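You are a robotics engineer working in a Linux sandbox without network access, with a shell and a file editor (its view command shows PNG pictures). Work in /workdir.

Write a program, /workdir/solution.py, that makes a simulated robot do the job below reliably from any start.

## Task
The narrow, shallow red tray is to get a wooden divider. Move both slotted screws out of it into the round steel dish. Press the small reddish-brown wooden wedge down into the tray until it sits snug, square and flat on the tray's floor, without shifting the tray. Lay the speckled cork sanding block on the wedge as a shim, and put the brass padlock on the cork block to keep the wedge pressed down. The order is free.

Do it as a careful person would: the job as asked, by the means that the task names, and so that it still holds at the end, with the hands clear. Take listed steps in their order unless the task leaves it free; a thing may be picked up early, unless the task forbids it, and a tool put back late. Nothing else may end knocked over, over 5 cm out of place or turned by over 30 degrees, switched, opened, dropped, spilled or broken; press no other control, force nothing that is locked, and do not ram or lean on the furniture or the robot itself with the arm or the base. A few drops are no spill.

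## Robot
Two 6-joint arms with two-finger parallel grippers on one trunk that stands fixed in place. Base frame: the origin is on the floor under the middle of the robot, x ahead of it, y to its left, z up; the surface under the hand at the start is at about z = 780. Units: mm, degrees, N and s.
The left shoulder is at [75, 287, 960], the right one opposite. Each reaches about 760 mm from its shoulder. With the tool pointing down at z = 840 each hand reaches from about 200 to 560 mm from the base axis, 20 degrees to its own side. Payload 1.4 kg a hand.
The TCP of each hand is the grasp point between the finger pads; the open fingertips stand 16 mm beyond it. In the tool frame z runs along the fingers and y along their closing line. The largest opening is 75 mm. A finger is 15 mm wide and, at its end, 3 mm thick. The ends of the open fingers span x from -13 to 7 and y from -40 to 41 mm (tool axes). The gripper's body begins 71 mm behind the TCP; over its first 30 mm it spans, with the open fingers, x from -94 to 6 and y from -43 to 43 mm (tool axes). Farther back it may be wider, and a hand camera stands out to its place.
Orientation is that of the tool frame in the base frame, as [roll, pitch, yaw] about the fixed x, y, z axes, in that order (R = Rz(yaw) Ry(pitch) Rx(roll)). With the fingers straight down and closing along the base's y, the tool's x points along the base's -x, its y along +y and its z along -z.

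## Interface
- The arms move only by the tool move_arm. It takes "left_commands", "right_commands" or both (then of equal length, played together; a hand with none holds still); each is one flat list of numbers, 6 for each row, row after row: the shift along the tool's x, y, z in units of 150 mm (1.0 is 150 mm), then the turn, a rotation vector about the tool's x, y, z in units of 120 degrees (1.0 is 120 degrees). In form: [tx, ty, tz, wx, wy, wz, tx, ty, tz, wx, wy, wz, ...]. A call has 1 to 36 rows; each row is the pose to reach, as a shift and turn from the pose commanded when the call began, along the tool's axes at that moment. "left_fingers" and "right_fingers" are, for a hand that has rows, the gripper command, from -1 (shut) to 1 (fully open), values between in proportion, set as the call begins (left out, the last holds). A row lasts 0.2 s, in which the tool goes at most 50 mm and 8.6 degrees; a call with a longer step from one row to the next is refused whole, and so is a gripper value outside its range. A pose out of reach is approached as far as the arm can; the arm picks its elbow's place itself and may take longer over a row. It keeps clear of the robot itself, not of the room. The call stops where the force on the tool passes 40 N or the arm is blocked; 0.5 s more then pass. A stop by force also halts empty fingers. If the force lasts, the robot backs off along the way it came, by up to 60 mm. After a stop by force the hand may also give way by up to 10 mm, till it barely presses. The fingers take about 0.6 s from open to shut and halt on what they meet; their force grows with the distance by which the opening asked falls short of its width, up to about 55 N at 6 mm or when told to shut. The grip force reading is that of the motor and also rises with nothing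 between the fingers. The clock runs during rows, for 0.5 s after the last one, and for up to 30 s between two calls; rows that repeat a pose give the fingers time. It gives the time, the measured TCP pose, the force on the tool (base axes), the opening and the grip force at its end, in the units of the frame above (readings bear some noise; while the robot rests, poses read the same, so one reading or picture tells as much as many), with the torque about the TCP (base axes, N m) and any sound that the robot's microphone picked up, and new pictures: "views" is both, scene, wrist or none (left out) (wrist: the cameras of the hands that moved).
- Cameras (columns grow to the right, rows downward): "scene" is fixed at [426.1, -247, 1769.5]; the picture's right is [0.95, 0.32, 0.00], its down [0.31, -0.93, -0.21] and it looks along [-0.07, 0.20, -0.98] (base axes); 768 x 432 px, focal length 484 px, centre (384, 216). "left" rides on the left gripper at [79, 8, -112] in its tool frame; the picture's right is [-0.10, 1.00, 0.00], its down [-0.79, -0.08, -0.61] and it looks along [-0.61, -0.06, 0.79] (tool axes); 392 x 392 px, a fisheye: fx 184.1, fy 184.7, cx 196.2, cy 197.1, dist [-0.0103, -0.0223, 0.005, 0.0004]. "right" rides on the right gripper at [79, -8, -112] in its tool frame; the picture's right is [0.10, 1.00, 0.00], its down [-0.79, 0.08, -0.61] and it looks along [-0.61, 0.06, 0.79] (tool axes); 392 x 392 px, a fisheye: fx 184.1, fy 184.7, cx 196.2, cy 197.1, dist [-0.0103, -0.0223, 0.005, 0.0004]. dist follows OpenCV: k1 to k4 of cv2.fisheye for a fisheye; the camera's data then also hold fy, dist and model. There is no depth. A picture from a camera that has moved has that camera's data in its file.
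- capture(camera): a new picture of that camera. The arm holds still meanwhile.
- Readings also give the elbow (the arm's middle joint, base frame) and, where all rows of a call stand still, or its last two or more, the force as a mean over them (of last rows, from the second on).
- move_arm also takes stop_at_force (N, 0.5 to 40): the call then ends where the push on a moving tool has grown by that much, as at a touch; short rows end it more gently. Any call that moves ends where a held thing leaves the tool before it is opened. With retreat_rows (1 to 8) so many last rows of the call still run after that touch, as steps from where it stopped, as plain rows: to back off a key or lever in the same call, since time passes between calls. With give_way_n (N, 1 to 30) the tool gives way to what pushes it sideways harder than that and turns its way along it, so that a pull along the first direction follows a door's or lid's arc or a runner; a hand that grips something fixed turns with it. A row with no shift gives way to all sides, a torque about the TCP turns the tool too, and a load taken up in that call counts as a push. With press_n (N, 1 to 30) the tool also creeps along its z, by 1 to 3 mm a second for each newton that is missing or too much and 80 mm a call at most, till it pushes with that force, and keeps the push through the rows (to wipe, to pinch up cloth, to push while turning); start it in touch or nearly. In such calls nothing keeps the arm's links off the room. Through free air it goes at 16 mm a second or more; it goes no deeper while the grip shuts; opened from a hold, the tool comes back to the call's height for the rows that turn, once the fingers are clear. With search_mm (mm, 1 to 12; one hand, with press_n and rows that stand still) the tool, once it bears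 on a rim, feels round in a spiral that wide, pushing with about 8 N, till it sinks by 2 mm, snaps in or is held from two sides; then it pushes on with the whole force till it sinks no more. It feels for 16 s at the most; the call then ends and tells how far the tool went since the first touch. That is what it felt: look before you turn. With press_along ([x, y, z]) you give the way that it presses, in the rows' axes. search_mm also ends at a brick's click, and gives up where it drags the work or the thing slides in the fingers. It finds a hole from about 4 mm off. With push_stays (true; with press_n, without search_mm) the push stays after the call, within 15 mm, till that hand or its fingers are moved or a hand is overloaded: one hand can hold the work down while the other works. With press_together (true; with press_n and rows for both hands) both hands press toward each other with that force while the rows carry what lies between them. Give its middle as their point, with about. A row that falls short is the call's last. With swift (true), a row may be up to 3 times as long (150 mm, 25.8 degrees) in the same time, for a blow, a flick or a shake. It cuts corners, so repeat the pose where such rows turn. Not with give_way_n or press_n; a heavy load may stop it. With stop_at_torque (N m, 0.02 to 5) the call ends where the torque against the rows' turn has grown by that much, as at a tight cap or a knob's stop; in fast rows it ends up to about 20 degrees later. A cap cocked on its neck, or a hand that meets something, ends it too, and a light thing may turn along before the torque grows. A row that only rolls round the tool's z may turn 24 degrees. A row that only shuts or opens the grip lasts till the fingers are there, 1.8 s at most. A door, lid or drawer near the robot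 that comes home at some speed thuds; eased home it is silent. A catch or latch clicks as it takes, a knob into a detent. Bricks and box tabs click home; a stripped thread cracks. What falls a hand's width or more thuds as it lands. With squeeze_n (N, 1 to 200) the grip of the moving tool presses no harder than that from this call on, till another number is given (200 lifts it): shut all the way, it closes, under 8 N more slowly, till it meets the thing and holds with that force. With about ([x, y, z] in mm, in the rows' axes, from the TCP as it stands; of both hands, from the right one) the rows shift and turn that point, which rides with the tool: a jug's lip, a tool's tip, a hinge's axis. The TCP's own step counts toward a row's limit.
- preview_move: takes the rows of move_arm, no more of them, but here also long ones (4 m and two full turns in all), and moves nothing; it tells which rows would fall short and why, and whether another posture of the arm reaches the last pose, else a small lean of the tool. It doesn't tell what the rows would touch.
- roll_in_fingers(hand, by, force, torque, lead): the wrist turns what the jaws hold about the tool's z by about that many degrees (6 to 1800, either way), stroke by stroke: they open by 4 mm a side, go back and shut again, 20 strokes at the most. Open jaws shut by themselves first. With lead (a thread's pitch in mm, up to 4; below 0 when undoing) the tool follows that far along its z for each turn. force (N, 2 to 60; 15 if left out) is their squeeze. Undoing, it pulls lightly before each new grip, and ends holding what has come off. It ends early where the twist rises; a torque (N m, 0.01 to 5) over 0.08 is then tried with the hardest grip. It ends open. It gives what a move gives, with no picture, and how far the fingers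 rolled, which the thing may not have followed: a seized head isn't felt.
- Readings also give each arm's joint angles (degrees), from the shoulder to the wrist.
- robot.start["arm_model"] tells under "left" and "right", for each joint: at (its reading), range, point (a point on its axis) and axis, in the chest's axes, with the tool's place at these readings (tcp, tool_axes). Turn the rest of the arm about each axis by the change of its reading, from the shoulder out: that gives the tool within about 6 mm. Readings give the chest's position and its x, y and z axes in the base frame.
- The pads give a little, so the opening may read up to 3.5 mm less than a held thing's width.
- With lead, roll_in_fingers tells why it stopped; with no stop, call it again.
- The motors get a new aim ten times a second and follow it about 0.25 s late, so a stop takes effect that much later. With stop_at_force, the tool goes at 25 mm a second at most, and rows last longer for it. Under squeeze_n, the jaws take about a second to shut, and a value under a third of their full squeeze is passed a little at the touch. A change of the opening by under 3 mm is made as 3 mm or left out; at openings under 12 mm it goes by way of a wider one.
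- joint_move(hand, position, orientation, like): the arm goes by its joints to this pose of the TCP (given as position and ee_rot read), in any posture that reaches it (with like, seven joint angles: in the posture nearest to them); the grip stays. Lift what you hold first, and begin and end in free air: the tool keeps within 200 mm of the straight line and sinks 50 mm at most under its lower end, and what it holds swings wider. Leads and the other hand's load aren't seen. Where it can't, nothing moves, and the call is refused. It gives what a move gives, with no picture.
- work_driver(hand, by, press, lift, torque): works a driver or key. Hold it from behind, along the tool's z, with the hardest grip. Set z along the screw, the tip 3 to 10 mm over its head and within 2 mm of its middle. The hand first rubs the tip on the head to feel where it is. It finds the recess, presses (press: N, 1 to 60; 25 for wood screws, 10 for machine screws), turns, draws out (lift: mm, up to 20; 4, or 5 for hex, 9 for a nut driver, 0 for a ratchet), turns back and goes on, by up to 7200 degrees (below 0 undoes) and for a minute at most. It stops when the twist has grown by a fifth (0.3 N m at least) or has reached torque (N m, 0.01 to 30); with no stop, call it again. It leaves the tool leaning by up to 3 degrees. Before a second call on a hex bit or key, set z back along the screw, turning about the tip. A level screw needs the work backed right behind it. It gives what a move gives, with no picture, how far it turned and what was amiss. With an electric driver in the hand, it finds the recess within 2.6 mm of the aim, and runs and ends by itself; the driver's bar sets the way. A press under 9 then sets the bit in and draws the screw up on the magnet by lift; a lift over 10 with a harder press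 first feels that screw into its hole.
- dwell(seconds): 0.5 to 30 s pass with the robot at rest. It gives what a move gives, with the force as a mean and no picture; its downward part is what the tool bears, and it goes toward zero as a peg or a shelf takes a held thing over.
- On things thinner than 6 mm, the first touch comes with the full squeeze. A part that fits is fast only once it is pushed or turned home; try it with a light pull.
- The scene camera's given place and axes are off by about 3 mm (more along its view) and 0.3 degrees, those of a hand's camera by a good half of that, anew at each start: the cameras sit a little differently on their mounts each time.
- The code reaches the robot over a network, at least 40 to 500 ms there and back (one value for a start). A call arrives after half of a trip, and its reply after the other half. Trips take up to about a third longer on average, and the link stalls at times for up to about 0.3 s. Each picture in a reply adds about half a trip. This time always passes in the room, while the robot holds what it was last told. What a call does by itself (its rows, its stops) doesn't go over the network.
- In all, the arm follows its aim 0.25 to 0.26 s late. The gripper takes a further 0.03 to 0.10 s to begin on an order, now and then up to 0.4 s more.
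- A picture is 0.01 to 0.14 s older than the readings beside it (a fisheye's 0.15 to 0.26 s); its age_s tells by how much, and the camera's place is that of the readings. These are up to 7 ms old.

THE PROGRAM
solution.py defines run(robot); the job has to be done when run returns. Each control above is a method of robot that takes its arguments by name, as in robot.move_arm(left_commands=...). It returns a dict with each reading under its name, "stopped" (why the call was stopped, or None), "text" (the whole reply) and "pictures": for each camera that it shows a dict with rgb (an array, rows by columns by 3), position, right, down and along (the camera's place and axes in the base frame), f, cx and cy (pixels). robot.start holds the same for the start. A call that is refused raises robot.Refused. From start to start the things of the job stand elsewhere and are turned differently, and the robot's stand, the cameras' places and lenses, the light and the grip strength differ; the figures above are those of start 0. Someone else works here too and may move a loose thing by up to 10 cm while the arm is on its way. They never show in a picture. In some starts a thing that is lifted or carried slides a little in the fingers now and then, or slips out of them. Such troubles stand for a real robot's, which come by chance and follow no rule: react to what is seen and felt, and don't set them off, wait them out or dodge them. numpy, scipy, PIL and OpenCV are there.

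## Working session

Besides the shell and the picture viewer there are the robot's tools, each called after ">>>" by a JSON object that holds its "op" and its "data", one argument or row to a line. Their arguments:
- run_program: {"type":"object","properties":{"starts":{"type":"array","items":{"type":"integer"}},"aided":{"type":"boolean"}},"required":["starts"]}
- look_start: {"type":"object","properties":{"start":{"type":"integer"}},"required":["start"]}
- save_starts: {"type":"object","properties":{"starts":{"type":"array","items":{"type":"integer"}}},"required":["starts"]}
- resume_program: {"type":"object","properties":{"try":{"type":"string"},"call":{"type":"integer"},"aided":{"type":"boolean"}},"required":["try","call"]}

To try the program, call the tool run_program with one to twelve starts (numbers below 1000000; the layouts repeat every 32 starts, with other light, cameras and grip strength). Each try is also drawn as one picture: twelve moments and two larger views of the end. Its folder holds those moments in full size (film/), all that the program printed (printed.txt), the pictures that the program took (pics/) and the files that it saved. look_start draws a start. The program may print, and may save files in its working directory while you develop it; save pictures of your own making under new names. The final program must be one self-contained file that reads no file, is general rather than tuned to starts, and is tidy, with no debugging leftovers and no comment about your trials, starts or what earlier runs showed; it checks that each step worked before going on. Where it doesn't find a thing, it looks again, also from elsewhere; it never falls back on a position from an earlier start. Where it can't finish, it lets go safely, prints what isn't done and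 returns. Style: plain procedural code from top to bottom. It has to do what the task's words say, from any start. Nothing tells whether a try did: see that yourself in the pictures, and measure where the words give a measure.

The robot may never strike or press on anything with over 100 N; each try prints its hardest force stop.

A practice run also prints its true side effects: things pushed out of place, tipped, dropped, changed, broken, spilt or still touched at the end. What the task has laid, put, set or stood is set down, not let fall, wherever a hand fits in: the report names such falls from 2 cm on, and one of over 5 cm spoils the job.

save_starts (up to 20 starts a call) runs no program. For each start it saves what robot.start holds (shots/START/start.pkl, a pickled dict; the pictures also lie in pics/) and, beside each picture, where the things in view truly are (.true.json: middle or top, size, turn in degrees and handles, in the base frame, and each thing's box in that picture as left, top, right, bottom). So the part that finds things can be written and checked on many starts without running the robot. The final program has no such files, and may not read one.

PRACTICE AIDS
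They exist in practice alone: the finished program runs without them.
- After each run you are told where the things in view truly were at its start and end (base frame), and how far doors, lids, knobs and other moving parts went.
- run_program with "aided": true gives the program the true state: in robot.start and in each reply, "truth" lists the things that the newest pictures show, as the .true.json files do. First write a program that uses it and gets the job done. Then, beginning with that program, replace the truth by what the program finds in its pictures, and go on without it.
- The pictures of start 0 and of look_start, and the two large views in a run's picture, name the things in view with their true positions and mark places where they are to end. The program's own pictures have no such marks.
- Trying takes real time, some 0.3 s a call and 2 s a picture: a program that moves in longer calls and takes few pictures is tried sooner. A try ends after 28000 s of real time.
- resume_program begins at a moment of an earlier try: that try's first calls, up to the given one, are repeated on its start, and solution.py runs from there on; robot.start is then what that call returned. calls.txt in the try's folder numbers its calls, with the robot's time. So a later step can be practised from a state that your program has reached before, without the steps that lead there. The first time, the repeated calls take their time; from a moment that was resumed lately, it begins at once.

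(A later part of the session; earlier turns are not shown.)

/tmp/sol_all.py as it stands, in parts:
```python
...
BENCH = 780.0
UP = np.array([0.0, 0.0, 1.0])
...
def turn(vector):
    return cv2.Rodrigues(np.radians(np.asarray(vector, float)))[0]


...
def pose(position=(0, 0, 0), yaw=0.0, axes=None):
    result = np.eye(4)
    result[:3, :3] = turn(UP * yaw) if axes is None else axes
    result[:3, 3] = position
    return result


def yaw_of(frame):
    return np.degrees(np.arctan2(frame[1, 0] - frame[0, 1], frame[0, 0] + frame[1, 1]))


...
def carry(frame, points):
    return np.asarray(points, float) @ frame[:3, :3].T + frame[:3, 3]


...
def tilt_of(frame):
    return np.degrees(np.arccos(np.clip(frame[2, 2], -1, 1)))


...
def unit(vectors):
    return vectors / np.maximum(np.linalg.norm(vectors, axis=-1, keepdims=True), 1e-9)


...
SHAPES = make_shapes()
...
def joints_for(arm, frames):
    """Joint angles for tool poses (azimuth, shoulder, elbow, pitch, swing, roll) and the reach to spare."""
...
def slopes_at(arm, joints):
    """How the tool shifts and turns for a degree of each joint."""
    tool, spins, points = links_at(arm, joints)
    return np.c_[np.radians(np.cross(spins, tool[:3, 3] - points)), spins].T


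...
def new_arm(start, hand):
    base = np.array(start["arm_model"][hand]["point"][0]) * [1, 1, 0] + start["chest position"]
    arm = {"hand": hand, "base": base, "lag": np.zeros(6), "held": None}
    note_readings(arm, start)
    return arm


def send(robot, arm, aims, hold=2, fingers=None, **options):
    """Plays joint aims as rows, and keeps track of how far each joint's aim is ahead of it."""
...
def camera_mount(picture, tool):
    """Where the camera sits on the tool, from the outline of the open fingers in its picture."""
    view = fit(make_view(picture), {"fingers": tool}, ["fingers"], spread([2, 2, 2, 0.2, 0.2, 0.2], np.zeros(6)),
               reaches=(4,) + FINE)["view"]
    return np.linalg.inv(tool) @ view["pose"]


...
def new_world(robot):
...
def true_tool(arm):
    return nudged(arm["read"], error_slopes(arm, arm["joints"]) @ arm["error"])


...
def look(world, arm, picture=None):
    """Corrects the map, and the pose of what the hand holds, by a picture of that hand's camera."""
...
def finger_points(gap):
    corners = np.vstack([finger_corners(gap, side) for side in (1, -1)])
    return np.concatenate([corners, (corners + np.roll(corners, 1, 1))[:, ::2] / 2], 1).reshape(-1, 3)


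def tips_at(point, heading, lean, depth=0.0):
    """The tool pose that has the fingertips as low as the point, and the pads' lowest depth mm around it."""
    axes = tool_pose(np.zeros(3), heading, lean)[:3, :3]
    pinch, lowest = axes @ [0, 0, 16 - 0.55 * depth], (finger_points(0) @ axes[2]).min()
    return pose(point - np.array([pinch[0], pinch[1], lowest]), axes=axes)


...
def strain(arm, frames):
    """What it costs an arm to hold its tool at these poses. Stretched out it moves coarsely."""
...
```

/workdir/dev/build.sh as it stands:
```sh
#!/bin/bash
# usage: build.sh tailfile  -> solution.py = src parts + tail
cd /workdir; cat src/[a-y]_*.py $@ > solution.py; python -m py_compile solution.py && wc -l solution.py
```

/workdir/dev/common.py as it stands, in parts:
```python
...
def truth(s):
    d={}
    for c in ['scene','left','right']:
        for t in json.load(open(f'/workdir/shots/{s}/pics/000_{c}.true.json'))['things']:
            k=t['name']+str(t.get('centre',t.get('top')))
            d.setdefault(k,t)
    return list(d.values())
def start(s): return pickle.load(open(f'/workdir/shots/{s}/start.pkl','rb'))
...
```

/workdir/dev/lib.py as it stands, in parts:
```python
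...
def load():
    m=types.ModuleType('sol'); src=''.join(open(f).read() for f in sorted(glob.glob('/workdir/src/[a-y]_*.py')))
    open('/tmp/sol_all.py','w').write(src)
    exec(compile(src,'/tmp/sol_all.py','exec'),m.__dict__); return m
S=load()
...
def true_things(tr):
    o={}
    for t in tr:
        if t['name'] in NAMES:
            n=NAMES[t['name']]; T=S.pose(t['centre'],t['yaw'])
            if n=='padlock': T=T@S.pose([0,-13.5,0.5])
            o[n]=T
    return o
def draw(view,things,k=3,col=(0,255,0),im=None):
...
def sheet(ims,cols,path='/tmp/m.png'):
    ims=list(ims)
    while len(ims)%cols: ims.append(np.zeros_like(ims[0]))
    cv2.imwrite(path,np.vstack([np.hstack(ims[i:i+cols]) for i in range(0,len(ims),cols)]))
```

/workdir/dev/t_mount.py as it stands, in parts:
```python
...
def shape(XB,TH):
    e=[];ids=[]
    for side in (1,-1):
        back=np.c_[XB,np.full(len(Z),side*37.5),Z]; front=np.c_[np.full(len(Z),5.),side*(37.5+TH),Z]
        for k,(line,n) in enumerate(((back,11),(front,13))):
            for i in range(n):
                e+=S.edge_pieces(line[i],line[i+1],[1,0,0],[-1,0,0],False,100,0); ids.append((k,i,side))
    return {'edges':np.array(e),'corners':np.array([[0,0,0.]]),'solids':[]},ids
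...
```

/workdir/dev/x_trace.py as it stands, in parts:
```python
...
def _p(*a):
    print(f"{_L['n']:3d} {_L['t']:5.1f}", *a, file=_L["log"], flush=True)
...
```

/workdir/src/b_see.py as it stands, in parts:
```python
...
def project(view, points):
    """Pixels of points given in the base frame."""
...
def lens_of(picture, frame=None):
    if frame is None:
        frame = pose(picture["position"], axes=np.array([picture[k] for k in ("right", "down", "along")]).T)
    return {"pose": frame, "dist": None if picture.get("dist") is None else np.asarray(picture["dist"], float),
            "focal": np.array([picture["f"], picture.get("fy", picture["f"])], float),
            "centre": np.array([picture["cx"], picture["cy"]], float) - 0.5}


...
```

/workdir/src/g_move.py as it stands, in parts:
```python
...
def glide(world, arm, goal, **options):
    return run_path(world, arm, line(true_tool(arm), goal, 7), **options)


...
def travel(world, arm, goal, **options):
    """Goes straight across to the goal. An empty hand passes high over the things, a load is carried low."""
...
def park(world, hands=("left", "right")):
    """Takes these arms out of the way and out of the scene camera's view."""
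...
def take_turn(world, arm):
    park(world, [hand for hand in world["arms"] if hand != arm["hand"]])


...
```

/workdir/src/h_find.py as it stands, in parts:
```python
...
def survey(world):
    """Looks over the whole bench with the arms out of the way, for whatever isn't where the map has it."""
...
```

View /workdir/runs/008_start0/film.png

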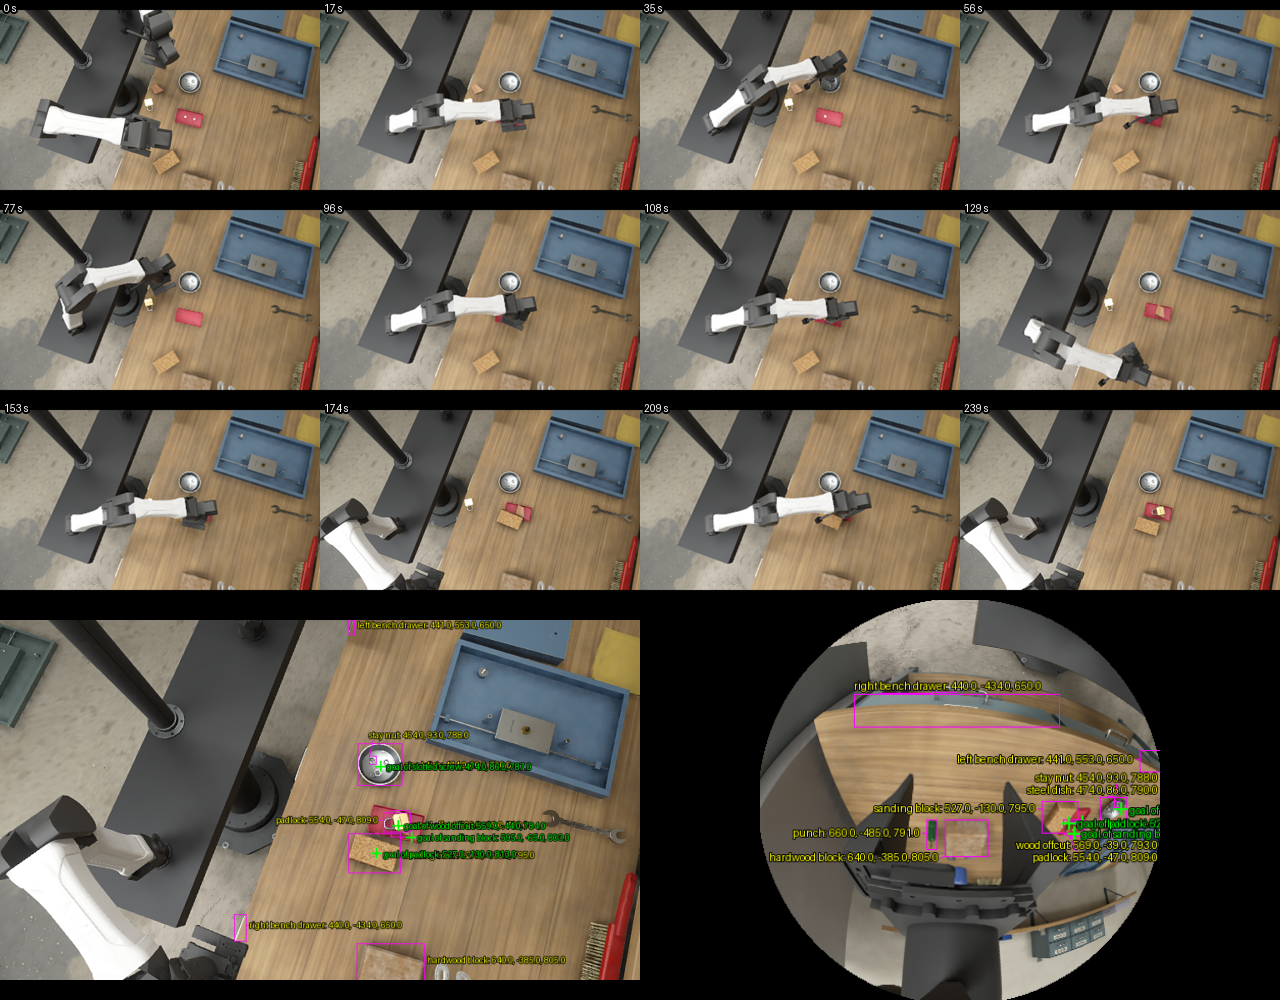

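```bash
cd /workdir; cat > dev/x_press.py <<'E'

def run(robot):
    world = new_world(robot)
    world.update({"other screws": [], "screws in dish": 0, "mistakes": [], "done": set()})
    survey(world); K=np.radians([80,80,80,10,10,10.]); OUT=[]
    tray=world["things"]["tray"][:3,3]
    arm=world["arms"]["right"]
    way=unit(tray[:2]-arm["base"][:2]); hd=np.degrees(np.arctan2(way[1],way[0]))
    spot=np.r_[tray[:2]-85*way,BENCH]
    for lean,gap in ((0,0),(20,0),(38,0),(20,28)):
        G=lambda h: tips_at(spot+h*UP,hd,lean)
        travel(world,arm,G(40),fingers=75); glide(world,arm,G(15),fingers=gap); glide(world,arm,G(7))
        # creep down by joint aims
        q=arm["joints"]+arm["lag"]
        for k in range(9):
            J=slopes_at(arm,arm["joints"]); q=q+np.linalg.solve(J,[0,0,-1.5,0,0,0])
            r=send(robot,arm,[q],views="wrist"); look(world,arm,r["pictures"]["right"]); T=true_tool(arm)
            _p("CREEP",lean,gap,f"tip {carry(T,finger_points(arm['gap']))[:,2].min():.1f}",T[:3,3],arm["force"],np.round(arm["lag"],2).tolist())
        if gap==0:
            q0=arm["joints"].copy(); lag0=arm["lag"].copy()
            for F in (4,8,12,16,20,12,4,0):
                J=slopes_at(arm,arm["joints"]); tau=np.degrees(J[2])*-F/1000
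                r=send(robot,arm,list(np.linspace(arm["joints"]+arm["lag"],q0+lag0+tau/K,4)[1:]),views="wrist"); look(world,arm,r["pictures"]["right"]); T=true_tool(arm)
                J=slopes_at(arm,arm["joints"]); tq=-(np.degrees(J[:3]).T@arm["force"]/1000+J[3:].T@np.array(r["right_wrist_torque"]))
                _p("PUSH",lean,F,f"tip {carry(T,finger_points(arm['gap']))[:,2].min():.1f}",T[:3,3],arm["read"][:3,3],arm["force"],'lag',np.round(arm["lag"],2).tolist(),'tq',np.round(tq,2).tolist(),'dq',np.round(arm["joints"]-q0,1).tolist())
                if r["stopped"]: break
        glide(world,arm,G(30))
    park(world)
E
dev/build.sh dev/x_press.py dev/x_trace.py
```

```text
1418 solution.py
```

>>> {"op": "run_program", "data": {
  "starts": [0],
  "aided": true
}}

```text
start 0: the program ran to its end; ended at 151 s after 81 calls; force stops 0; side effects: none; picture: runs/009_start0/film.png
truly, at the start (base frame, mm): steel dish middle [474.0, 86.0, 790.0], turned 159.0 degrees; wood offcut middle [329.0, -1.0, 789.0], turned 147.0 degrees; screw tray top [526.0, -88.0, 784.0], turned 5.0 degrees; sanding block middle [486.0, -318.0, 795.0], turned -129.0 degrees; padlock middle [320.0, -90.0, 787.0], turned -148.0 degrees; stay nut middle [454.0, 93.0, 788.0], turned 159.0 degrees; stay nut middle [477.0, 65.0, 788.0], turned -176.0 degrees; stay nut middle [490.0, 99.0, 788.0], turned -151.0 degrees; red screw tray middle [526.0, -88.0, 786.0], turned 5.0 degrees; middle bench drawer middle [440.0, 60.0, 650.0], slid to 0.0 (shut 0.0, open 328.0); hardwood block middle [640.0, -385.0, 805.0], turned -177.0 degrees; right bench drawer middle [440.0, -434.0, 650.0], slid to 0.0 (shut 0.0, open 328.0)
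truly, at the end (base frame, mm): steel dish middle [474.0, 86.0, 790.0], turned 159.0 degrees; wood offcut middle [329.0, -1.0, 789.0], turned 147.0 degrees; screw tray top [526.0, -88.0, 784.0], turned 5.0 degrees; sanding block middle [486.0, -318.0, 795.0], turned -129.0 degrees; padlock middle [320.0, -90.0, 787.0], turned -148.0 degrees; right bench drawer middle [440.0, -434.0, 650.0], slid to 0.0 (shut 0.0, open 328.0); left bench drawer middle [441.0, 553.0, 650.0], slid to 0.0 (shut 0.0, open 328.0); punch middle [660.0, -485.0, 791.0], turned -3.0 degrees; hardwood block middle [640.0, -385.0, 805.0], turned -177.0 degrees; stay nut middle [454.0, 93.0, 788.0], turned 159.0 degrees
truly, parts that move: middle bench drawer slides from 0 (shut) to 328 (open) mm: 0 at the start, 0 to 0 on the way, 0 at the end; right bench drawer slides from 0 (shut) to 328 (open) mm: 0 at the start, 0 to 0 on the way, 0 at the end; left bench drawer slides from 0 (shut) to 328 (open) mm: 0 at the start, 0 to 0 on the way, 0 at the end
calls 81 t 150.6
```

```bash
cd /workdir; grep -E "CREEP|PUSH|STOP|Error" runs/009_start0/log.txt | cut -c10-230 | sed 's/  */ /g; s/, / /g'
```

```text
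 CREEP 0 0 tip 786.0 [ 443.7 -126.2 802. ] [1.2 0.4 1.5] [0.38 1.0 -0.13 -0.12 0.55 0.36]
 CREEP 0 0 tip 784.6 [ 443.3 -126.5 800.6] [-1.6 -1.4 1.9] [0.38 0.93 -0.06 -0.22 0.55 0.39]
 CREEP 0 0 tip 784.4 [ 443.9 -126.3 800.4] [ 0.2 -0.6 1.9] [0.38 1.04 0.05 -0.24 0.54 0.37]
 CREEP 0 0 tip 784.1 [ 443.8 -126.4 800.2] [-0.9 -0.4 2.6] [0.38 1.11 0.17 -0.42 0.54 0.38]
 CREEP 0 0 tip 784.0 [ 443.7 -126.5 800. ] [ 0.1 -0.5 3.3] [0.38 1.19 0.3 -0.64 0.54 0.38]
 CREEP 0 0 tip 784.1 [ 443.6 -126.6 800.1] [ 0.1 -0.1 3.9] [0.38 1.31 0.41 -0.88 0.54 0.38]
 CREEP 0 0 tip 783.8 [ 443.1 -126.8 799.8] [3.3 1.7 4.5] [0.38 1.46 0.4 -1.01 0.54 0.38]
 CREEP 0 0 tip 783.6 [ 442.8 -127. 799.6] [2.9 1.3 5.4] [0.38 1.61 0.42 -1.17 0.54 0.37]
 CREEP 0 0 tip 783.4 [ 442.5 -127.2 799.4] [-0. -0.1 5.9] [0.38 1.73 0.44 -1.33 0.54 0.38]
 PUSH 0 4 tip 782.7 [ 442.4 -127.2 798.8] [ 449.2 -118.8 794.7] [2.9 1.1 9.8] lag [0.38 2.82 0.95 -1.96 0.51 0.42] tq [0.07 4.58 3.05 0.46 -0.03 0.03] dq [0.0 0.1 0.1 -0.2 -0.0 -0.0]
 PUSH 0 8 tip 782.5 [ 442.3 -127.3 798.5] [ 449.1 -118.8 794.1] [ 1.8 0.6 12.6] lag [0.34 4.16 1.09 -2.3 0.36 0.36] tq [0.12 5.45 3.15 0.02 -0.01 -0.0] dq [0.0 -0.1 0.5 -0.6 0.1 0.1]
 PUSH 0 12 tip 782.2 [ 441.9 -127.2 798.2] [ 448.8 -118.6 793.1] [ 1.1 0.1 16.7] lag [0.27 5.17 1.7 -3.02 0.2 0.31] tq [0.14 7.07 3.78 -0.26 -0.03 0.05] dq [0.1 0.1 0.5 -0.6 0.2 0.1]
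 PUSH 0 16 tip 781.8 [ 441.6 -127.1 797.9] [ 448.5 -118.5 792.3] [ 0.7 -0.1 20. ] lag [0.24 6.33 2.12 -3.66 0.14 0.3] tq [0.17 8.31 4.24 -0.53 -0.02 0.04] dq [0.1 0.1 0.6 -0.8 0.2 0.2]
 PUSH 0 20 tip 781.6 [ 441.7 -127. 797.7] [ 448.7 -118.4 791.6] [-2. -0.9 23.6] lag [0.24 7.28 2.9 -4.55 0.09 0.36] tq [-0.01 9.29 4.04 -1.32 0.03 0.01] dq [0.1 0.3 0.4 -0.7 0.2 0.1]
 PUSH 0 12 tip 783.2 [ 441.9 -127.3 799.2] [ 448.8 -118.4 793.1] [ 0.9 0.1 16.4] lag [0.24 5.05 1.9 -3.27 0.19 0.29] tq [0.08 6.81 3.56 -0.38 -0.04 0.04] dq [0.1 0.2 0.3 -0.5 0.2 0.1]
 PUSH 0 4 tip 784.2 [ 442. -127.4 800.3] [ 448.9 -118.3 794.7] [2.1 0.8 8.8] lag [0.24 2.92 0.77 -1.79 0.29 0.3] tq [0.06 4.01 2.55 0.27 -0.01 0.01] dq [0.1 -0.0 0.3 -0.3 0.2 0.1]
 PUSH 0 0 tip 784.8 [ 442. -127.8 800.9] [ 449. -118.6 795.5] [-3.3 -1.4 4.6] lag [0.24 1.82 0.24 -1.12 0.24 0.28] tq [-0.05 1.3 -0.24 -1.02 0.11 -0.0] dq [0.1 -0.1 0.2 -0.2 0.3 0.1]
 CREEP 20 0 tip 786.4 [ 439.4 -127.5 803.2] [-0.3 -0.6 2.4] [0.21 0.78 0.48 -0.31 0.1 0.26]
 CREEP 20 0 tip 784.8 [ 438.4 -128. 801.6] [ 0.2 -0. 2.1] [0.21 0.87 0.3 -0.32 0.1 0.25]
 CREEP 20 0 tip 783.5 [ 438.6 -127.9 800.3] [-0.7 -0.9 3.5] [0.21 0.82 0.36 -0.33 0.1 0.25]
 CREEP 20 0 tip 783.7 [ 438.5 -128. 800.4] [-0.3 -0.6 3.8] [0.21 1.0 0.46 -0.61 0.1 0.25]
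 CREEP 20 0 tip 783.7 [ 438.5 -127.9 800.5] [-0.5 -0.7 5.2] [0.21 1.15 0.55 -0.86 0.1 0.25]
 CREEP 20 0 tip 783.8 [ 438.5 -128. 800.6] [-0.7 -0.5 5.4] [0.21 1.32 0.65 -1.12 0.1 0.25]
 CREEP 20 0 tip 783.8 [ 438.5 -128. 800.6] [-0.5 -0.7 6.8] [0.21 1.48 0.74 -1.37 0.1 0.25]
 CREEP 20 0 tip 783.9 [ 438.5 -128. 800.7] [-0.7 -0.7 7.4] [0.21 1.66 0.84 -1.65 0.1 0.25]
 CREEP 20 0 tip 784.1 [ 438.4 -128. 800.8] [-1.1 -0.8 7.8] [0.21 1.89 0.91 -1.95 0.11 0.26]
 PUSH 20 4 tip 783.7 [ 438.2 -128. 800.5] [ 449.4 -116.9 800.2] [-2.4 -1.5 10.7] lag [0.21 3.02 1.59 -0.66 0.12 0.21] tq [0.14 3.84 1.66 -0.18 -0.05 0.02] dq [0.0 0.0 0.1 -0.0 -0.1 0.1]
 PUSH 20 8 tip 783.2 [ 438.2 -127.7 800. ] [ 449. -116.7 799. ] [-2.9 -1.9 14.9] lag [0.15 4.09 2.19 0.83 0.02 0.13] tq [0.21 5.42 2.46 -0.16 -0.06 -0.0] dq [0.1 0.2 0.2 -0.3 -0.0 0.2]
 PUSH 20 12 tip 783.3 [ 438.1 -127.8 800. ] [ 448.6 -116.8 798.3] [-2.1 -1.1 18.2] lag [0.14 5.06 3.17 1.75 -0.04 0.13] tq [0.05 6.88 3.67 0.22 0.0 0.01] dq [0.1 0.4 0.0 0.0 -0.0 0.2]
 PUSH 20 16 tip 782.9 [ 437.9 -127.4 799.7] [ 447.8 -116.5 797.4] [-2.7 -1.2 21.5] lag [0.14 6.16 3.8 2.96 0.11 0.15] tq [-0.01 8.15 4.32 0.27 -0.06 0.03] dq [0.1 0.4 0.1 -0.0 -0.3 0.1]
 PUSH 20 20 tip 781.5 [ 436.1 -128.3 798.2] [ 445.6 -117.5 795.1] [-2.1 -0.9 25.3] lag [0.14 7.17 4.3 4.03 0.11 0.1] tq [-0.06 9.72 5.46 0.54 -0.0 0.01] dq [0.1 0.6 0.3 0.1 -0.3 0.2]
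 PUSH 20 12 tip 784.0 [ 438.6 -127.7 800.8] [ 448.5 -116.5 798.3] [-0.5 -0.7 18.6] lag [0.14 5.09 2.99 1.67 0.09 0.09] tq [0.16 7.28 4.38 0.62 -0.12 0.06] dq [0.1 0.3 0.1 -0.1 -0.1 0.2]
 PUSH 20 4 tip 784.7 [ 438.7 -127.9 801.5] [ 449.3 -116.5 799.9] [-3.8 -2. 10.3] lag [0.14 2.95 1.61 -0.66 0.08 0.1] tq [0.07 3.47 1.0 -0.54 -0.0 0.02] dq [0.1 0.1 0.1 -0.1 -0.0 0.2]
 PUSH 20 0 tip 785.2 [ 438.8 -128. 802. ] [ 449.9 -116.5 801. ] [-4.4 -2.1 6.8] lag [0.14 1.89 0.95 -1.99 0.07 0.16] tq [0.02 1.98 -0.09 -0.82 -0.03 0.0] dq [0.1 0.0 -0.0 0.0 0.0 0.1]
 CREEP 38 0 tip 784.5 [ 435.3 -129.5 800.2] [-1.3 -1.3 2.3] [0.36 0.58 -0.21 -0.07 0.27 0.19]
 CREEP 38 0 tip 783.2 [ 435.6 -129.4 798.9] [-1.6 -2. 2.2] [0.35 0.61 -0.15 -0.16 0.26 0.17]
 CREEP 38 0 tip 783.1 [ 435.6 -129.4 798.8] [-2.8 -2.2 3.5] [0.35 0.85 -0.08 -0.47 0.26 0.17]
 CREEP 38 0 tip 783.0 [ 435.7 -129.4 798.8] [-1.4 -1.2 5.7] [0.35 1.07 -0.01 -0.76 0.26 0.17]
 CREEP 38 0 tip 783.0 [ 435.6 -129.4 798.8] [-1.9 -1.9 6.2] [0.35 1.31 0.06 -1.07 0.26 0.17]
 CREEP 38 0 tip 783.1 [ 435.6 -129.4 798.8] [-2.6 -2.3 6.7] [0.35 1.55 0.13 -1.38 0.26 0.17]
 CREEP 38 0 tip 782.9 [ 435.8 -129.3 798.7] [-3.1 -2.1 8.7] [0.35 1.72 0.26 -1.68 0.27 0.19]
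 CREEP 38 0 tip 782.9 [ 435.7 -129.4 798.6] [-3.9 -2.8 9.7] [0.35 1.94 0.33 -1.97 0.27 0.19]
 CREEP 38 0 tip 782.9 [ 435.7 -129.4 798.7] [-4.2 -2.7 10.5] [0.35 2.18 0.4 -2.28 0.27 0.19]
 PUSH 38 4 tip 782.5 [ 435.2 -129.5 798.2] [ 446.7 -118.2 802.5] [-6.8 -3.1 14.3] lag [0.31 3.25 1.08 0.75 0.19 0.13] tq [-0.05 4.51 1.11 0.07 0.01 -0.01] dq [0.0 0.1 0.2 -0.2 0.0 0.0]
 PUSH 38 8 tip 782.5 [ 435.1 -129.3 798.2] [ 446. -118. 801.4] [-5. -2.4 17.6] lag [0.26 4.27 1.93 3.53 0.15 0.01] tq [-0.01 6.04 2.74 0.78 -0.01 0.02] dq [0.1 0.2 0.2 -0.1 0.0 0.2]
 PUSH 38 12 tip 782.4 [ 434.7 -129. 798.1] [ 445. -117.5 800.6] [-4.7 -2.5 21.5] lag [0.14 5.36 2.76 6.22 0.11 -0.02] tq [0.11 7.6 3.88 1.25 -0.03 -0.02] dq [0.2 0.3 0.2 0.0 0.0 0.2]
 PUSH 38 16 tip 781.4 [ 433.2 -129.4 797.1] [ 443.2 -118.1 798.6] [-5.1 -2.6 24.4] lag [0.14 6.38 3.43 8.89 0.12 -0.12] tq [0.05 8.76 4.63 1.59 -0.04 -0.0] dq [0.2 0.4 0.3 0.1 -0.0 0.3]
 PUSH 38 20 tip 776.2 [ 429.9 -130.4 792. ] [ 439.8 -119. 793. ] [-4.1 -2.2 25.3] lag [0.1 6.87 4.13 11.3 0.21 -0.2] tq [0.02 9.35 5.29 1.98 0.01 0.05] dq [0.3 1.1 0.4 0.4 -0.1 0.3]
 PUSH 38 12 tip 783.1 [ 435.1 -129.2 798.8] [ 445. -117.1 800.5] [-5. -2.9 21.2] lag [0.1 5.29 2.6 6.01 0.13 -0.04] tq [0.15 7.56 3.79 1.27 -0.04 0.03] dq [0.3 0.3 0.2 -0.2 0.0 0.2]
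 PUSH 38 4 tip 784.2 [ 436. -129.6 799.9] [ 446.3 -117.1 802.7] [-7.4 -3.6 14.8] lag [0.1 3.26 1.12 0.65 0.03 0.06] tq [0.03 4.64 1.01 0.01 -0.01 0.0] dq [0.3 0.1 0.1 -0.1 0.2 0.1]
 PUSH 38 0 tip 784.0 [ 436.1 -129.7 799.7] [ 447.1 -116.9 803.7] [-7.8 -4.4 11. ] lag [0.1 2.21 0.2 -1.92 0.04 0.17] tq [0.24 2.97 -0.39 -0.6 -0.14 0.08] dq [0.3 -0.0 0.2 -0.4 0.2 0.0]
 CREEP 20 28 tip 785.5 [ 439.4 -128. 802.3] [-0.2 -0. 2.8] [-0.42 0.82 0.34 -0.34 -0.39 -0.21]
 CREEP 20 28 tip 785.4 [ 439.3 -128.1 802.2] [-1.8 0.2 3.5] [-0.42 0.98 0.44 -0.6 -0.39 -0.21]
 CREEP 20 28 tip 785.4 [ 439.3 -128.2 802.2] [-2. -0.1 4.3] [-0.41 1.16 0.52 -0.86 -0.39 -0.2]
 CREEP 20 28 tip 785.3 [ 439.2 -128.2 802.1] [-0. 0.8 5.7] [-0.41 1.33 0.56 -1.07 -0.4 -0.23]
 CREEP 20 28 tip 785.3 [ 439.2 -128.2 802.1] [-0.6 0.7 6.4] [-0.41 1.5 0.66 -1.34 -0.4 -0.23]
 CREEP 20 28 tip 785.3 [ 439.2 -128.3 802. ] [-0.3 0.4 7.7] [-0.41 1.66 0.75 -1.58 -0.4 -0.23]
 CREEP 20 28 tip 785.3 [ 439.2 -128.3 802.1] [-0.7 0.6 8. ] [-0.41 1.83 0.84 -1.85 -0.4 -0.23]
 CREEP 20 28 tip 785.3 [ 439.2 -128.4 802.1] [-0.6 0.5 8.3] [-0.41 2.0 0.93 -2.11 -0.4 -0.23]
 CREEP 20 28 tip 785.3 [ 439.3 -128.4 802.1] [-2.8 -0.7 8.7] [-0.41 2.14 1.1 -2.42 -0.4 -0.23]
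```

```bash
cd /workdir; cat > dev/x_touch.py <<'E'

def run(robot):
    world = new_world(robot)
    world.update({"other screws": [], "screws in dish": 0, "mistakes": [], "done": set()})
    survey(world); th=world["things"]
    for h,names in (("right",("cork","wedge","tray")),("left",("padlock","tray"))):
        arm=world["arms"][h]; take_turn(world,arm)
        _p("MOUNT",h,arm["mount"][:3,3],(np.linalg.inv(new_arm(robot.start,h)["read"])@lens_of(robot.start["pictures"][h])["pose"])[:3,3])
        for n in names:
            if n not in th: continue
            for lean,gap in ((0,0),(15,0),(15,24),(28,0),(40,0),(40,24)):
                def G(z):
                    p=th[n][:3,3]+UP*SHAPES[n]["height"]/2
                    if n=="tray": p=carry(th[n],[2,0,-2])
                    way=unit(p[:2]-arm["base"][:2]); hd=np.degrees(np.arctan2(way[1],way[0]))
                    return tips_at(p+z*UP,hd,lean)
                if not np.isfinite(strain(arm,[G(0)])[0]) or (gap and n=="tray"): continue
                travel(world,arm,G(40),fingers=75); glide(world,arm,G(20),fingers=gap); glide(world,arm,G(10)); glide(world,arm,G(-4))
                T=true_tool(arm); top=784 if n=="tray" else 780+SHAPES[n]["height"]
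                _p("TOUCH",h,n,lean,gap,f"tip {carry(T,finger_points(arm['gap']))[:,2].min()-top:.1f}",f"Fz {arm['force'][2]} lean {180-tilt_of(T):.0f}")
                glide(world,arm,G(30))
    park(world)
E
dev/build.sh dev/x_touch.py dev/x_trace.py
```

```text
1412 solution.py
```

>>> {"op": "run_program", "data": {
  "starts": [0,20,3],
  "aided": true
}}

```text
start 0: the program ran to its end; ended at 212 s after 89 calls; force stops 0; side effects: none; picture: runs/010_start0/film.png
truly, at the start (base frame, mm): steel dish middle [474.0, 86.0, 790.0], turned 159.0 degrees; wood offcut middle [329.0, -1.0, 789.0], turned 147.0 degrees; screw tray top [526.0, -88.0, 784.0], turned 5.0 degrees; sanding block middle [486.0, -318.0, 795.0], turned -129.0 degrees; padlock middle [320.0, -90.0, 787.0], turned -148.0 degrees; stay nut middle [454.0, 93.0, 788.0], turned 159.0 degrees; stay nut middle [477.0, 65.0, 788.0], turned -176.0 degrees; stay nut middle [490.0, 99.0, 788.0], turned -151.0 degrees; red screw tray middle [526.0, -88.0, 786.0], turned 5.0 degrees; middle bench drawer middle [440.0, 60.0, 650.0], slid to 0.0 (shut 0.0, open 328.0); hardwood block middle [640.0, -385.0, 805.0], turned -177.0 degrees; right bench drawer middle [440.0, -434.0, 650.0], slid to 0.0 (shut 0.0, open 328.0)
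truly, at the end (base frame, mm): steel dish middle [474.0, 86.0, 790.0], turned 159.0 degrees; wood offcut middle [332.0, 2.0, 789.0], turned 147.0 degrees; screw tray top [538.0, -94.0, 784.0], turned 4.0 degrees; sanding block middle [503.0, -318.0, 795.0], turned -130.0 degrees; padlock middle [320.0, -90.0, 787.0], turned -148.0 degrees; right bench drawer middle [440.0, -434.0, 650.0], slid to 0.0 (shut 0.0, open 328.0); left bench drawer middle [441.0, 553.0, 650.0], slid to 0.0 (shut 0.0, open 328.0); punch middle [660.0, -485.0, 791.0], turned -3.0 degrees; hardwood block middle [640.0, -385.0, 805.0], turned -177.0 degrees; stay nut middle [454.0, 93.0, 788.0], turned 159.0 degrees
truly, parts that move: middle bench drawer slides from 0 (shut) to 328 (open) mm: 0 at the start, 0 to 0 on the way, 0 at the end; right bench drawer slides from 0 (shut) to 328 (open) mm: 0 at the start, 0 to 0 on the way, 0 at the end; left bench drawer slides from 0 (shut) to 328 (open) mm: 0 at the start, 0 to 0 on the way, 0 at the end; near latch rod of the blue locker door slides from 0 (shut) to 16 (open) mm: 0 at the start, 0 to 0 on the way, 0 at the end; latch spindle of the blue locker door turns from 0 (shut) to 60 (open) degrees: 0 at the start, 0 to 0 on the way, 0 at the end
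calls 89 t 211.5

start 20: the program ran to its end; ended at 318 s after 127 calls; force stops 0; side effects: none; picture: runs/010_start20/film.png
truly, at the start (base frame, mm): steel dish middle [493.0, 273.0, 790.0], turned -2.0 degrees; wood offcut middle [397.0, -104.0, 789.0], turned -88.0 degrees; screw tray top [447.0, 19.0, 784.0], turned -102.0 degrees; sanding block middle [449.0, -234.0, 795.0], turned -52.0 degrees; padlock middle [339.0, 0.0, 787.0], turned -74.0 degrees; red screw tray middle [447.0, 19.0, 786.0], turned -102.0 degrees; stay nut middle [482.0, 255.0, 788.0], turned 48.0 degrees; stay nut middle [483.0, 291.0, 788.0], turned 23.0 degrees; stay nut middle [514.0, 272.0, 788.0], turned -2.0 degrees; middle bench drawer middle [440.0, 110.0, 650.0], slid to 0.0 (shut 0.0, open 328.0); hardwood block middle [640.0, -335.0, 805.0], turned -177.0 degrees; right bench drawer middle [440.0, -384.0, 650.0], slid to 0.0 (shut 0.0, open 328.0); near latch rod of the blue locker door middle [662.0, 312.0, 793.0], slid to 0.0 (shut 0.0, open 16.0)
truly, at the end (base frame, mm): steel dish middle [493.0, 273.0, 790.0], turned -2.0 degrees; wood offcut middle [407.0, -99.0, 789.0], turned -88.0 degrees; screw tray top [459.0, 21.0, 784.0], turned -102.0 degrees; sanding block middle [466.0, -231.0, 795.0], turned -52.0 degrees; padlock middle [340.0, -2.0, 787.0], turned -74.0 degrees; stay nut middle [483.0, 291.0, 788.0], turned 23.0 degrees; stay nut middle [482.0, 255.0, 788.0], turned 48.0 degrees; stay nut middle [514.0, 272.0, 788.0], turned -2.0 degrees; right bench drawer middle [440.0, -384.0, 650.0], slid to 0.0 (shut 0.0, open 328.0); punch middle [660.0, -435.0, 791.0], turned -3.0 degrees; left bench drawer middle [441.0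, 603.0, 650.0], slid to 0.0 (shut 0.0, open 328.0); hardwood block middle [640.0, -335.0, 805.0], turned -177.0 degrees
truly, parts that move: middle bench drawer slides from 0 (shut) to 328 (open) mm: 0 at the start, 0 to 0 on the way, 0 at the end; right bench drawer slides from 0 (shut) to 328 (open) mm: 0 at the start, 0 to 0 on the way, 0 at the end; near latch rod of the blue locker door slides from 0 (shut) to 16 (open) mm: 0 at the start, 0 to 0 on the way, 0 at the end; left bench drawer slides from 0 (shut) to 328 (open) mm: 0 at the start, 0 to 0 on the way, 0 at the end
calls 127 t 318.1

start 3: the program ran to its end; ended at 270 s after 118 calls; force stops 0; side effects: none; picture: runs/010_start3/film.png
truly, at the start (base frame, mm): slotted screw middle [507.0, -127.0, 791.0], turned 17.0 degrees; steel dish middle [479.0, 55.0, 790.0], turned -174.0 degrees; slotted screw middle [550.0, -114.0, 791.0], turned 17.0 degrees; wood offcut middle [314.0, -205.0, 789.0], turned 88.0 degrees; screw tray top [526.0, -121.0, 784.0], turned 17.0 degrees; sanding block middle [418.0, -268.0, 795.0], turned 35.0 degrees; padlock middle [363.0, -24.0, 787.0], turned -142.0 degrees; stay nut middle [458.0, 53.0, 788.0], turned -174.0 degrees; stay nut middle [492.0, 38.0, 788.0], turned -149.0 degrees; stay nut middle [487.0, 74.0, 788.0], turned -124.0 degrees; red screw tray middle [526.0, -121.0, 786.0], turned 17.0 degrees; middle bench drawer middle [440.0, 10.0, 650.0], slid to 0.0 (shut 0.0, open 328.0); hardwood block middle [640.0, -435.0, 805.0], turned -177.0 degrees; right bench drawer middle [440.0, -484.0, 650.0], slid to 0.0 (shut 0.0, open 328.0)
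truly, at the end (base frame, mm): slotted screw middle [510.0, -128.0, 791.0], turned 17.0 degrees; steel dish middle [479.0, 55.0, 790.0], turned -174.0 degrees; slotted screw middle [553.0, -115.0, 791.0], turned 17.0 degrees; wood offcut middle [316.0, -205.0, 789.0], turned 88.0 degrees; screw tray top [529.0, -122.0, 784.0], turned 17.0 degrees; sanding block middle [447.0, -266.0, 795.0], turned 35.0 degrees; padlock middle [370.0, -31.0, 787.0], turned -140.0 degrees; right bench drawer middle [440.0, -484.0, 650.0], slid to 0.0 (shut 0.0, open 328.0); left bench drawer middle [441.0, 503.0, 650.0], slid to 0.0 (shut 0.0, open 328.0); hardwood block middle [640.0, -435.0, 805.0], turned -177.0 degrees; punch middle [660.0, -535.0, 791.0], turned -3.0 degrees
truly, parts that move: middle bench drawer slides from 0 (shut) to 328 (open) mm: 0 at the start, 0 to 0 on the way, 0 at the end; right bench drawer slides from 0 (shut) to 328 (open) mm: 0 at the start, 0 to 0 on the way, 0 at the end; left bench drawer slides from 0 (shut) to 328 (open) mm: 0 at the start, 0 to 0 on the way, 0 at the end; near latch rod of the blue locker door slides from 0 (shut) to 16 (open) mm: 0 at the start, 0 to 0 on the way, 0 at the end
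calls 118 t 269.6
```

```bash
cd /workdir; for f in runs/010_*; do echo $f; grep -E "TOUCH|MOUNT|STOP|Error" $f/log.txt | cut -c10-230 | sed 's/  */ /g; s/TOUCH//; s/right/r/; s/left/l/; s/lean.*//' | paste -sd'|'; done
```

```text
runs/010_start0
 MOUNT r [ 80.3 -7.1 -110.9] [ 80. -7.2 -112.1]|  r cork 0 0 tip -1.2 Fz 3.38 |  r cork 15 0 tip 0.2 Fz 5.52 |  r cork 15 24 tip 0.5 Fz 5.25 |  r cork 28 0 tip 1.0 Fz 4.74 |  r cork 40 0 tip 1.2 Fz 4.09 |  r cork 40 24 tip 1.2 Fz 4.52 |  r wedge 0 0 tip 3.3 Fz 6.2 |  r wedge 15 0 tip 2.8 Fz 6.4 |  r wedge 15 24 tip 2.6 Fz 6.36 |  r wedge 28 0 tip 3.1 Fz 5.28 |  r wedge 40 0 tip 2.5 Fz 5.43 |  r wedge 40 24 tip 2.5 Fz 4.51 |  r tray 15 0 tip 1.2 Fz 3.47 |  r tray 28 0 tip 2.1 Fz 3.59 |  r tray 40 0 tip 1.9 Fz 4.56 | MOUNT l [ 78.6 8. -113.5] [ 79.8 7.3 -112.1]|  l tray 40 0 tip 3.9 Fz 4.29 
runs/010_start20
 MOUNT r [ 81. -9.1 -113.2] [ 79. -8.7 -112.5]|  r cork 0 0 tip 1.3 Fz 3.94 |  r cork 15 0 tip 1.6 Fz 6.47 |  r cork 15 24 tip 2.3 Fz 5.15 |  r cork 28 0 tip 2.8 Fz 4.13 |  r cork 40 0 tip 2.7 Fz 4.62 |  r cork 40 24 tip 3.0 Fz 5.25 |  r wedge 0 0 tip 3.5 Fz 5.55 |  r wedge 15 0 tip 3.0 Fz 6.05 |  r wedge 15 24 tip 2.8 Fz 7.84 |  r wedge 28 0 tip 2.8 Fz 7.44 |  r wedge 40 0 tip 2.3 Fz 5.93 |  r wedge 40 24 tip 1.9 Fz 5.83 |  r tray 15 0 tip 2.6 Fz 5.55 |  r tray 28 0 tip 2.3 Fz 3.54 |  r tray 40 0 tip 2.4 Fz 4.22 | MOUNT l [ 76.6 6.6 -109.2] [ 78.1 7.7 -112.2]|  l padlock 0 0 tip -2.7 Fz 2.63 |  l padlock 15 0 tip -2.2 Fz 3.16 |  l padlock 15 24 tip -1.8 Fz 3.59 |  l padlock 28 0 tip -0.7 Fz 4.8 |  l padlock 40 0 tip -0.2 Fz 4.52 |  l padlock 40 24 tip -0.4 Fz 4.16 |  l tray 15 0 tip -0.0 Fz 4.24 |  l tray 28 0 tip 0.4 Fz 3.82 |  l tray 40 0 tip 0.9 Fz 3.39 
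runs/010_start3
 MOUNT r [ 79.7 -7.5 -112.9] [ 79.2 -8.7 -112.3]|  r cork 0 0 tip 4.7 Fz 7.75 |  r cork 15 0 tip 4.4 Fz 9.5 |  r cork 15 24 tip 4.8 Fz 7.68 |  r cork 28 0 tip 4.2 Fz 6.37 |  r cork 40 0 tip 4.3 Fz 5.3 |  r cork 40 24 tip 4.6 Fz 5.24 |  r wedge 0 0 tip 3.6 Fz 8.71 |  r wedge 15 0 tip 3.1 Fz 10.73 |  r wedge 15 24 tip 3.3 Fz 10.16 |  r wedge 28 0 tip 2.9 Fz 12.82 |  r wedge 40 0 tip 21.4 Fz 2.1 |  r wedge 40 24 tip 21.9 Fz 1.9 |  r tray 15 0 tip 2.0 Fz 1.31 |  r tray 28 0 tip 1.1 Fz 3.08 |  r tray 40 0 tip 1.3 Fz 3.3 | MOUNT l [ 78.9 6.1 -111.2] [ 77.8 7.7 -112.2]|  l padlock 0 0 tip 0.9 Fz 4.78 |  l padlock 15 0 tip 2.2 Fz 5.61 |  l padlock 15 24 tip 2.6 Fz 4.78 |  l padlock 28 0 tip 3.0 Fz 6.2 |  l padlock 40 0 tip 3.0 Fz 5.41 |  l padlock 40 24 tip 3.1 Fz 5.64 |  l tray 40 0 tip 0.9 Fz 2.99 
```

```bash
cd /workdir/dev; cat >> lib.py <<'E'
def looks(run):
    return pickle.load(open(glob.glob(f'/workdir/runs/{run}*/looks.pkl')[0],'rb'))
def picture_of(e,frame=None):
    T=e['pose'] if frame is None else frame; L=e['lens']
    return dict(rgb=cv2.imdecode(e['jpg'],1),position=T[:3,3],right=T[:3,0],down=T[:3,1],along=T[:3,2],f=L['focal'][0],fy=L['focal'][1],cx=L['centre'][0]+.5,cy=L['centre'][1]+.5,dist=L['dist'])
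E
cat > t_mount2.py <<'E'
from lib import *
for s in (0,20,3):
    st=start(s); L=looks(f'010_start{s}')
    for h in ('right','left'):
        a=S.new_arm(st,h); M0=np.linalg.inv(a['read'])@S.lens_of(st['pictures'][h])['pose']
        M1=S.camera_mount(st['pictures'][h],a['read']); X=[]
        for e in L:
            if e['hand']==h and e['gap']>74:
                M=S.camera_mount(picture_of(e,e['tool']@M0),e['tool']); X.append(np.r_[(M-M0)[:3,3]@M0[:3,:3],e['gap']])
        X=np.array(X); print(s,h,'start',(M1-M0)[:3,3]@M0[:3,:3],'bench',X.mean(0),X.std(0),len(X))
E
python t_mount2.py
```

```text
0 right start [ 0.12 -0.93  0.8 ] bench [ 0.08 -0.91  0.72 75.01] [0.02 0.09 0.23 0.14] 16
0 left start [ 0.73  1.8  -0.42] bench [ 0.68  1.69 -0.29 75.1 ] [0.01 0.01 0.01 0.  ] 2
20 right start [-0.24 -1.19 -1.75] bench [-0.26 -1.14 -2.07 74.94] [0.03 0.06 0.33 0.14] 16
20 left start [-0.99 -0.6   3.4 ] bench [-1.04 -0.66  3.54 74.99] [0.01 0.02 0.09 0.03] 10
3 right start [ 1.24  0.09 -0.7 ] bench [ 1.26  0.15 -1.11 74.92] [0.03 0.05 0.31 0.13] 16
3 left start [-1.65 -1.4   0.14] bench [-1.67 -1.49  0.15 74.86] [0.02 0.04 0.34 0.19] 8
```

```bash
cd /workdir/dev; cat > t_pics.py <<'E'
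from lib import *
# usage: t_pics.py run crop-thing|- scale pic pic ...
run,what,k=sys.argv[1],sys.argv[2],float(sys.argv[3]); L={e['pic']:e for e in looks(run)}; ims=[]
for n in map(int,sys.argv[4:]):
    e=L[n]; p=picture_of(e); v=S.lens_of(p); v['rgb']=p['rgb']
    if what=='-':
        im=draw(v,e['seen'],k); im=draw(v,{a:b for a,b in e['things'].items() if a not in e['seen']},k,(255,0,255),im); im=im[int(20*k):int(290*k),int(20*k):int(372*k)].copy()
    else:
        P=e['things'][what][:3,3] if what in e['things'] else e['tool'][:3,3]
        c=np.clip(S.project(v,P).astype(int),80,310); im=cv2.resize(p['rgb'][c[1]-70:c[1]+70,c[0]-80:c[0]+80,::-1],None,fx=k,fy=k,interpolation=cv2.INTER_CUBIC)
    cv2.putText(im,str(n),(2,14),0,.5,(0,255,255),1); ims.append(im)
sheet(ims,min(len(ims),max(1,1450//ims[0].shape[1])))
E
python t_pics.py 008_start0 dish 2.2 9 11 12 13 20 22 23 24; grep -h "fit chi" ../runs/008*/log.txt ../runs/009*/log.txt | awk '{print $5}' | sort -n | awk '{a[NR]=$1} END{print a[int(NR/2)],a[int(NR*.75)],a[int(NR*.9)],a[int(NR*.97)],a[NR]}'; grep -h "fit chi" ../runs/008*/log.txt | grep -oE "(tra|dis|cor|wed|pad)[0-9.]+/[0-9]+" | python -c "
import sys,collections,numpy as np
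d=collections.defaultdict(list)
for l in sys.stdin: d[l[:3]].append(float(l[3:].split('/')[0]))
for k in d: print(k,len(d[k]),np.percentile(d[k],[0,5,25,50,75]))"
```

```text
2 4 9 15 35
tra 65 [0.18  0.372 1.    1.    1.   ]
dis 87 [0.52 0.75 0.91 1.   1.  ]
cor 57 [0.12  0.278 0.53  0.56  0.79 ]
wed 45 [0.25  0.402 0.69  0.81  0.93 ]
pad 19 [0.62  0.764 0.825 0.88  0.94 ]
```

View /tmp/m.png

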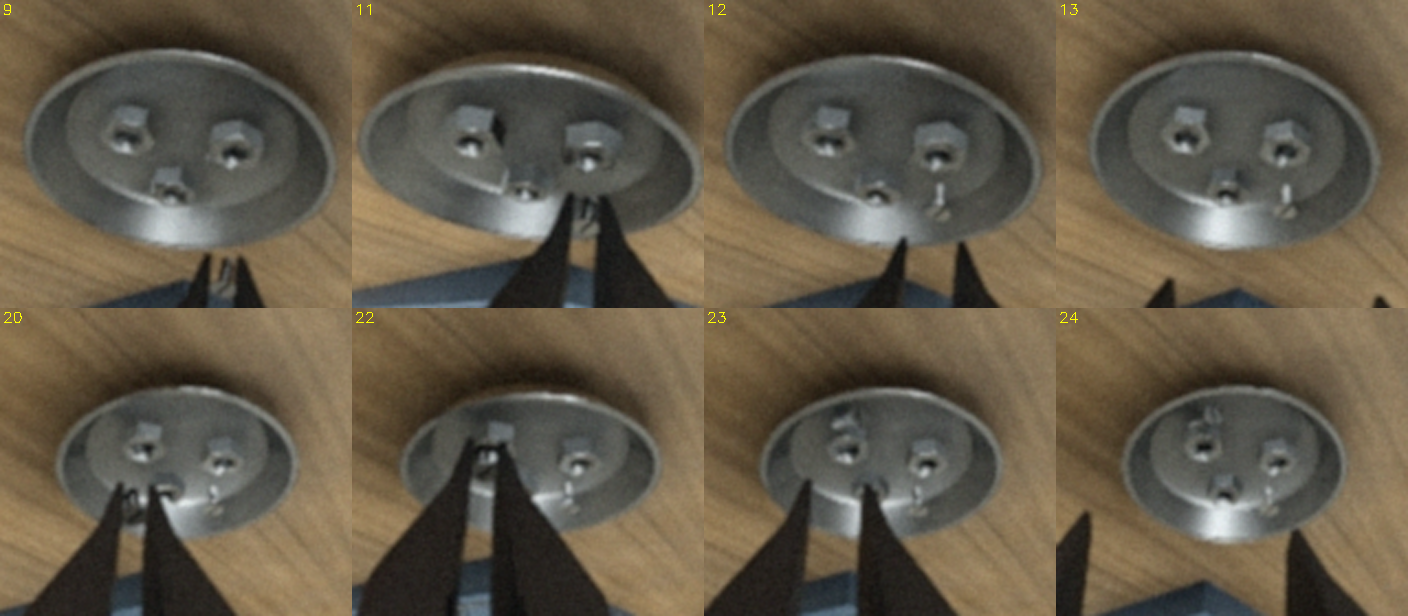

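```bash
cd /workdir/dev; python - <<'E'
from lib import *
for s in (15,18,16,1,4,13):
    tt=true_things(truth(s)); a=S.new_arm(start(s),'right'); T=tt['cork']; w=T[:2,3]-a['base'][:2]
    print(s,'cork',T[:2,3],round(S.yaw_of(T)),'r',round(np.hypot(*w)),'az',round(np.degrees(np.arctan2(w[1],w[0]))),'tray',tt['tray'][:2,3],round(S.yaw_of(tt['tray'])))
tt=true_things(truth(15)); a=S.new_arm(start(15),'right'); T=tt['cork']
for back in (0,180):
  for roll in (0,8,15,22):
    o=[]
    for lean in (-20,-10,0,10,20,30,40):
        best=max(S.joints_for(a,S.tips_at(T[:3,3],S.yaw_of(T)+back,lean,20)@S.pose(axes=S.turn([r,0,0])))[1][0] for r in (roll,-roll)); o.append(round(best))
    print(back,roll,o)
E
```

```text
15 cork [ 600. -227.] 106 r 545 az 8 tray [535.  69.] 15
18 cork [ 577. -178.] 76 r 531 az 13 tray [604.  22.] -156
16 cork [ 633. -116.] 46 r 602 az 18 tray [500.  80.] 172
1 cork [ 487. -209.] 101 r 437 az 12 tray [628. -70.] 170
4 cork [ 625. -156.] 27 r 583 az 14 tray [625.  14.] 163
13 cork [ 601. -154.] -168 r 560 az 15 tray [600. -50.] 180
0 0 [-9, -9, -12, -17, -25, -35, -47]
0 8 [25, 24, 21, 16, 8, -1, -13]
0 15 [46, 45, 44, 43, 38, 29, 18]
0 22 [40, 43, 44, 45, 46, 46, 45]
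180 0 [-44, -34, -25, -17, -12, -9, -9]
180 8 [-12, -1, 8, 15, 21, 25, 28]
180 15 [17, 27, 36, 44, 51, 56, 59]
180 22 [45, 55, 65, 73, 79, 85, 90]
```

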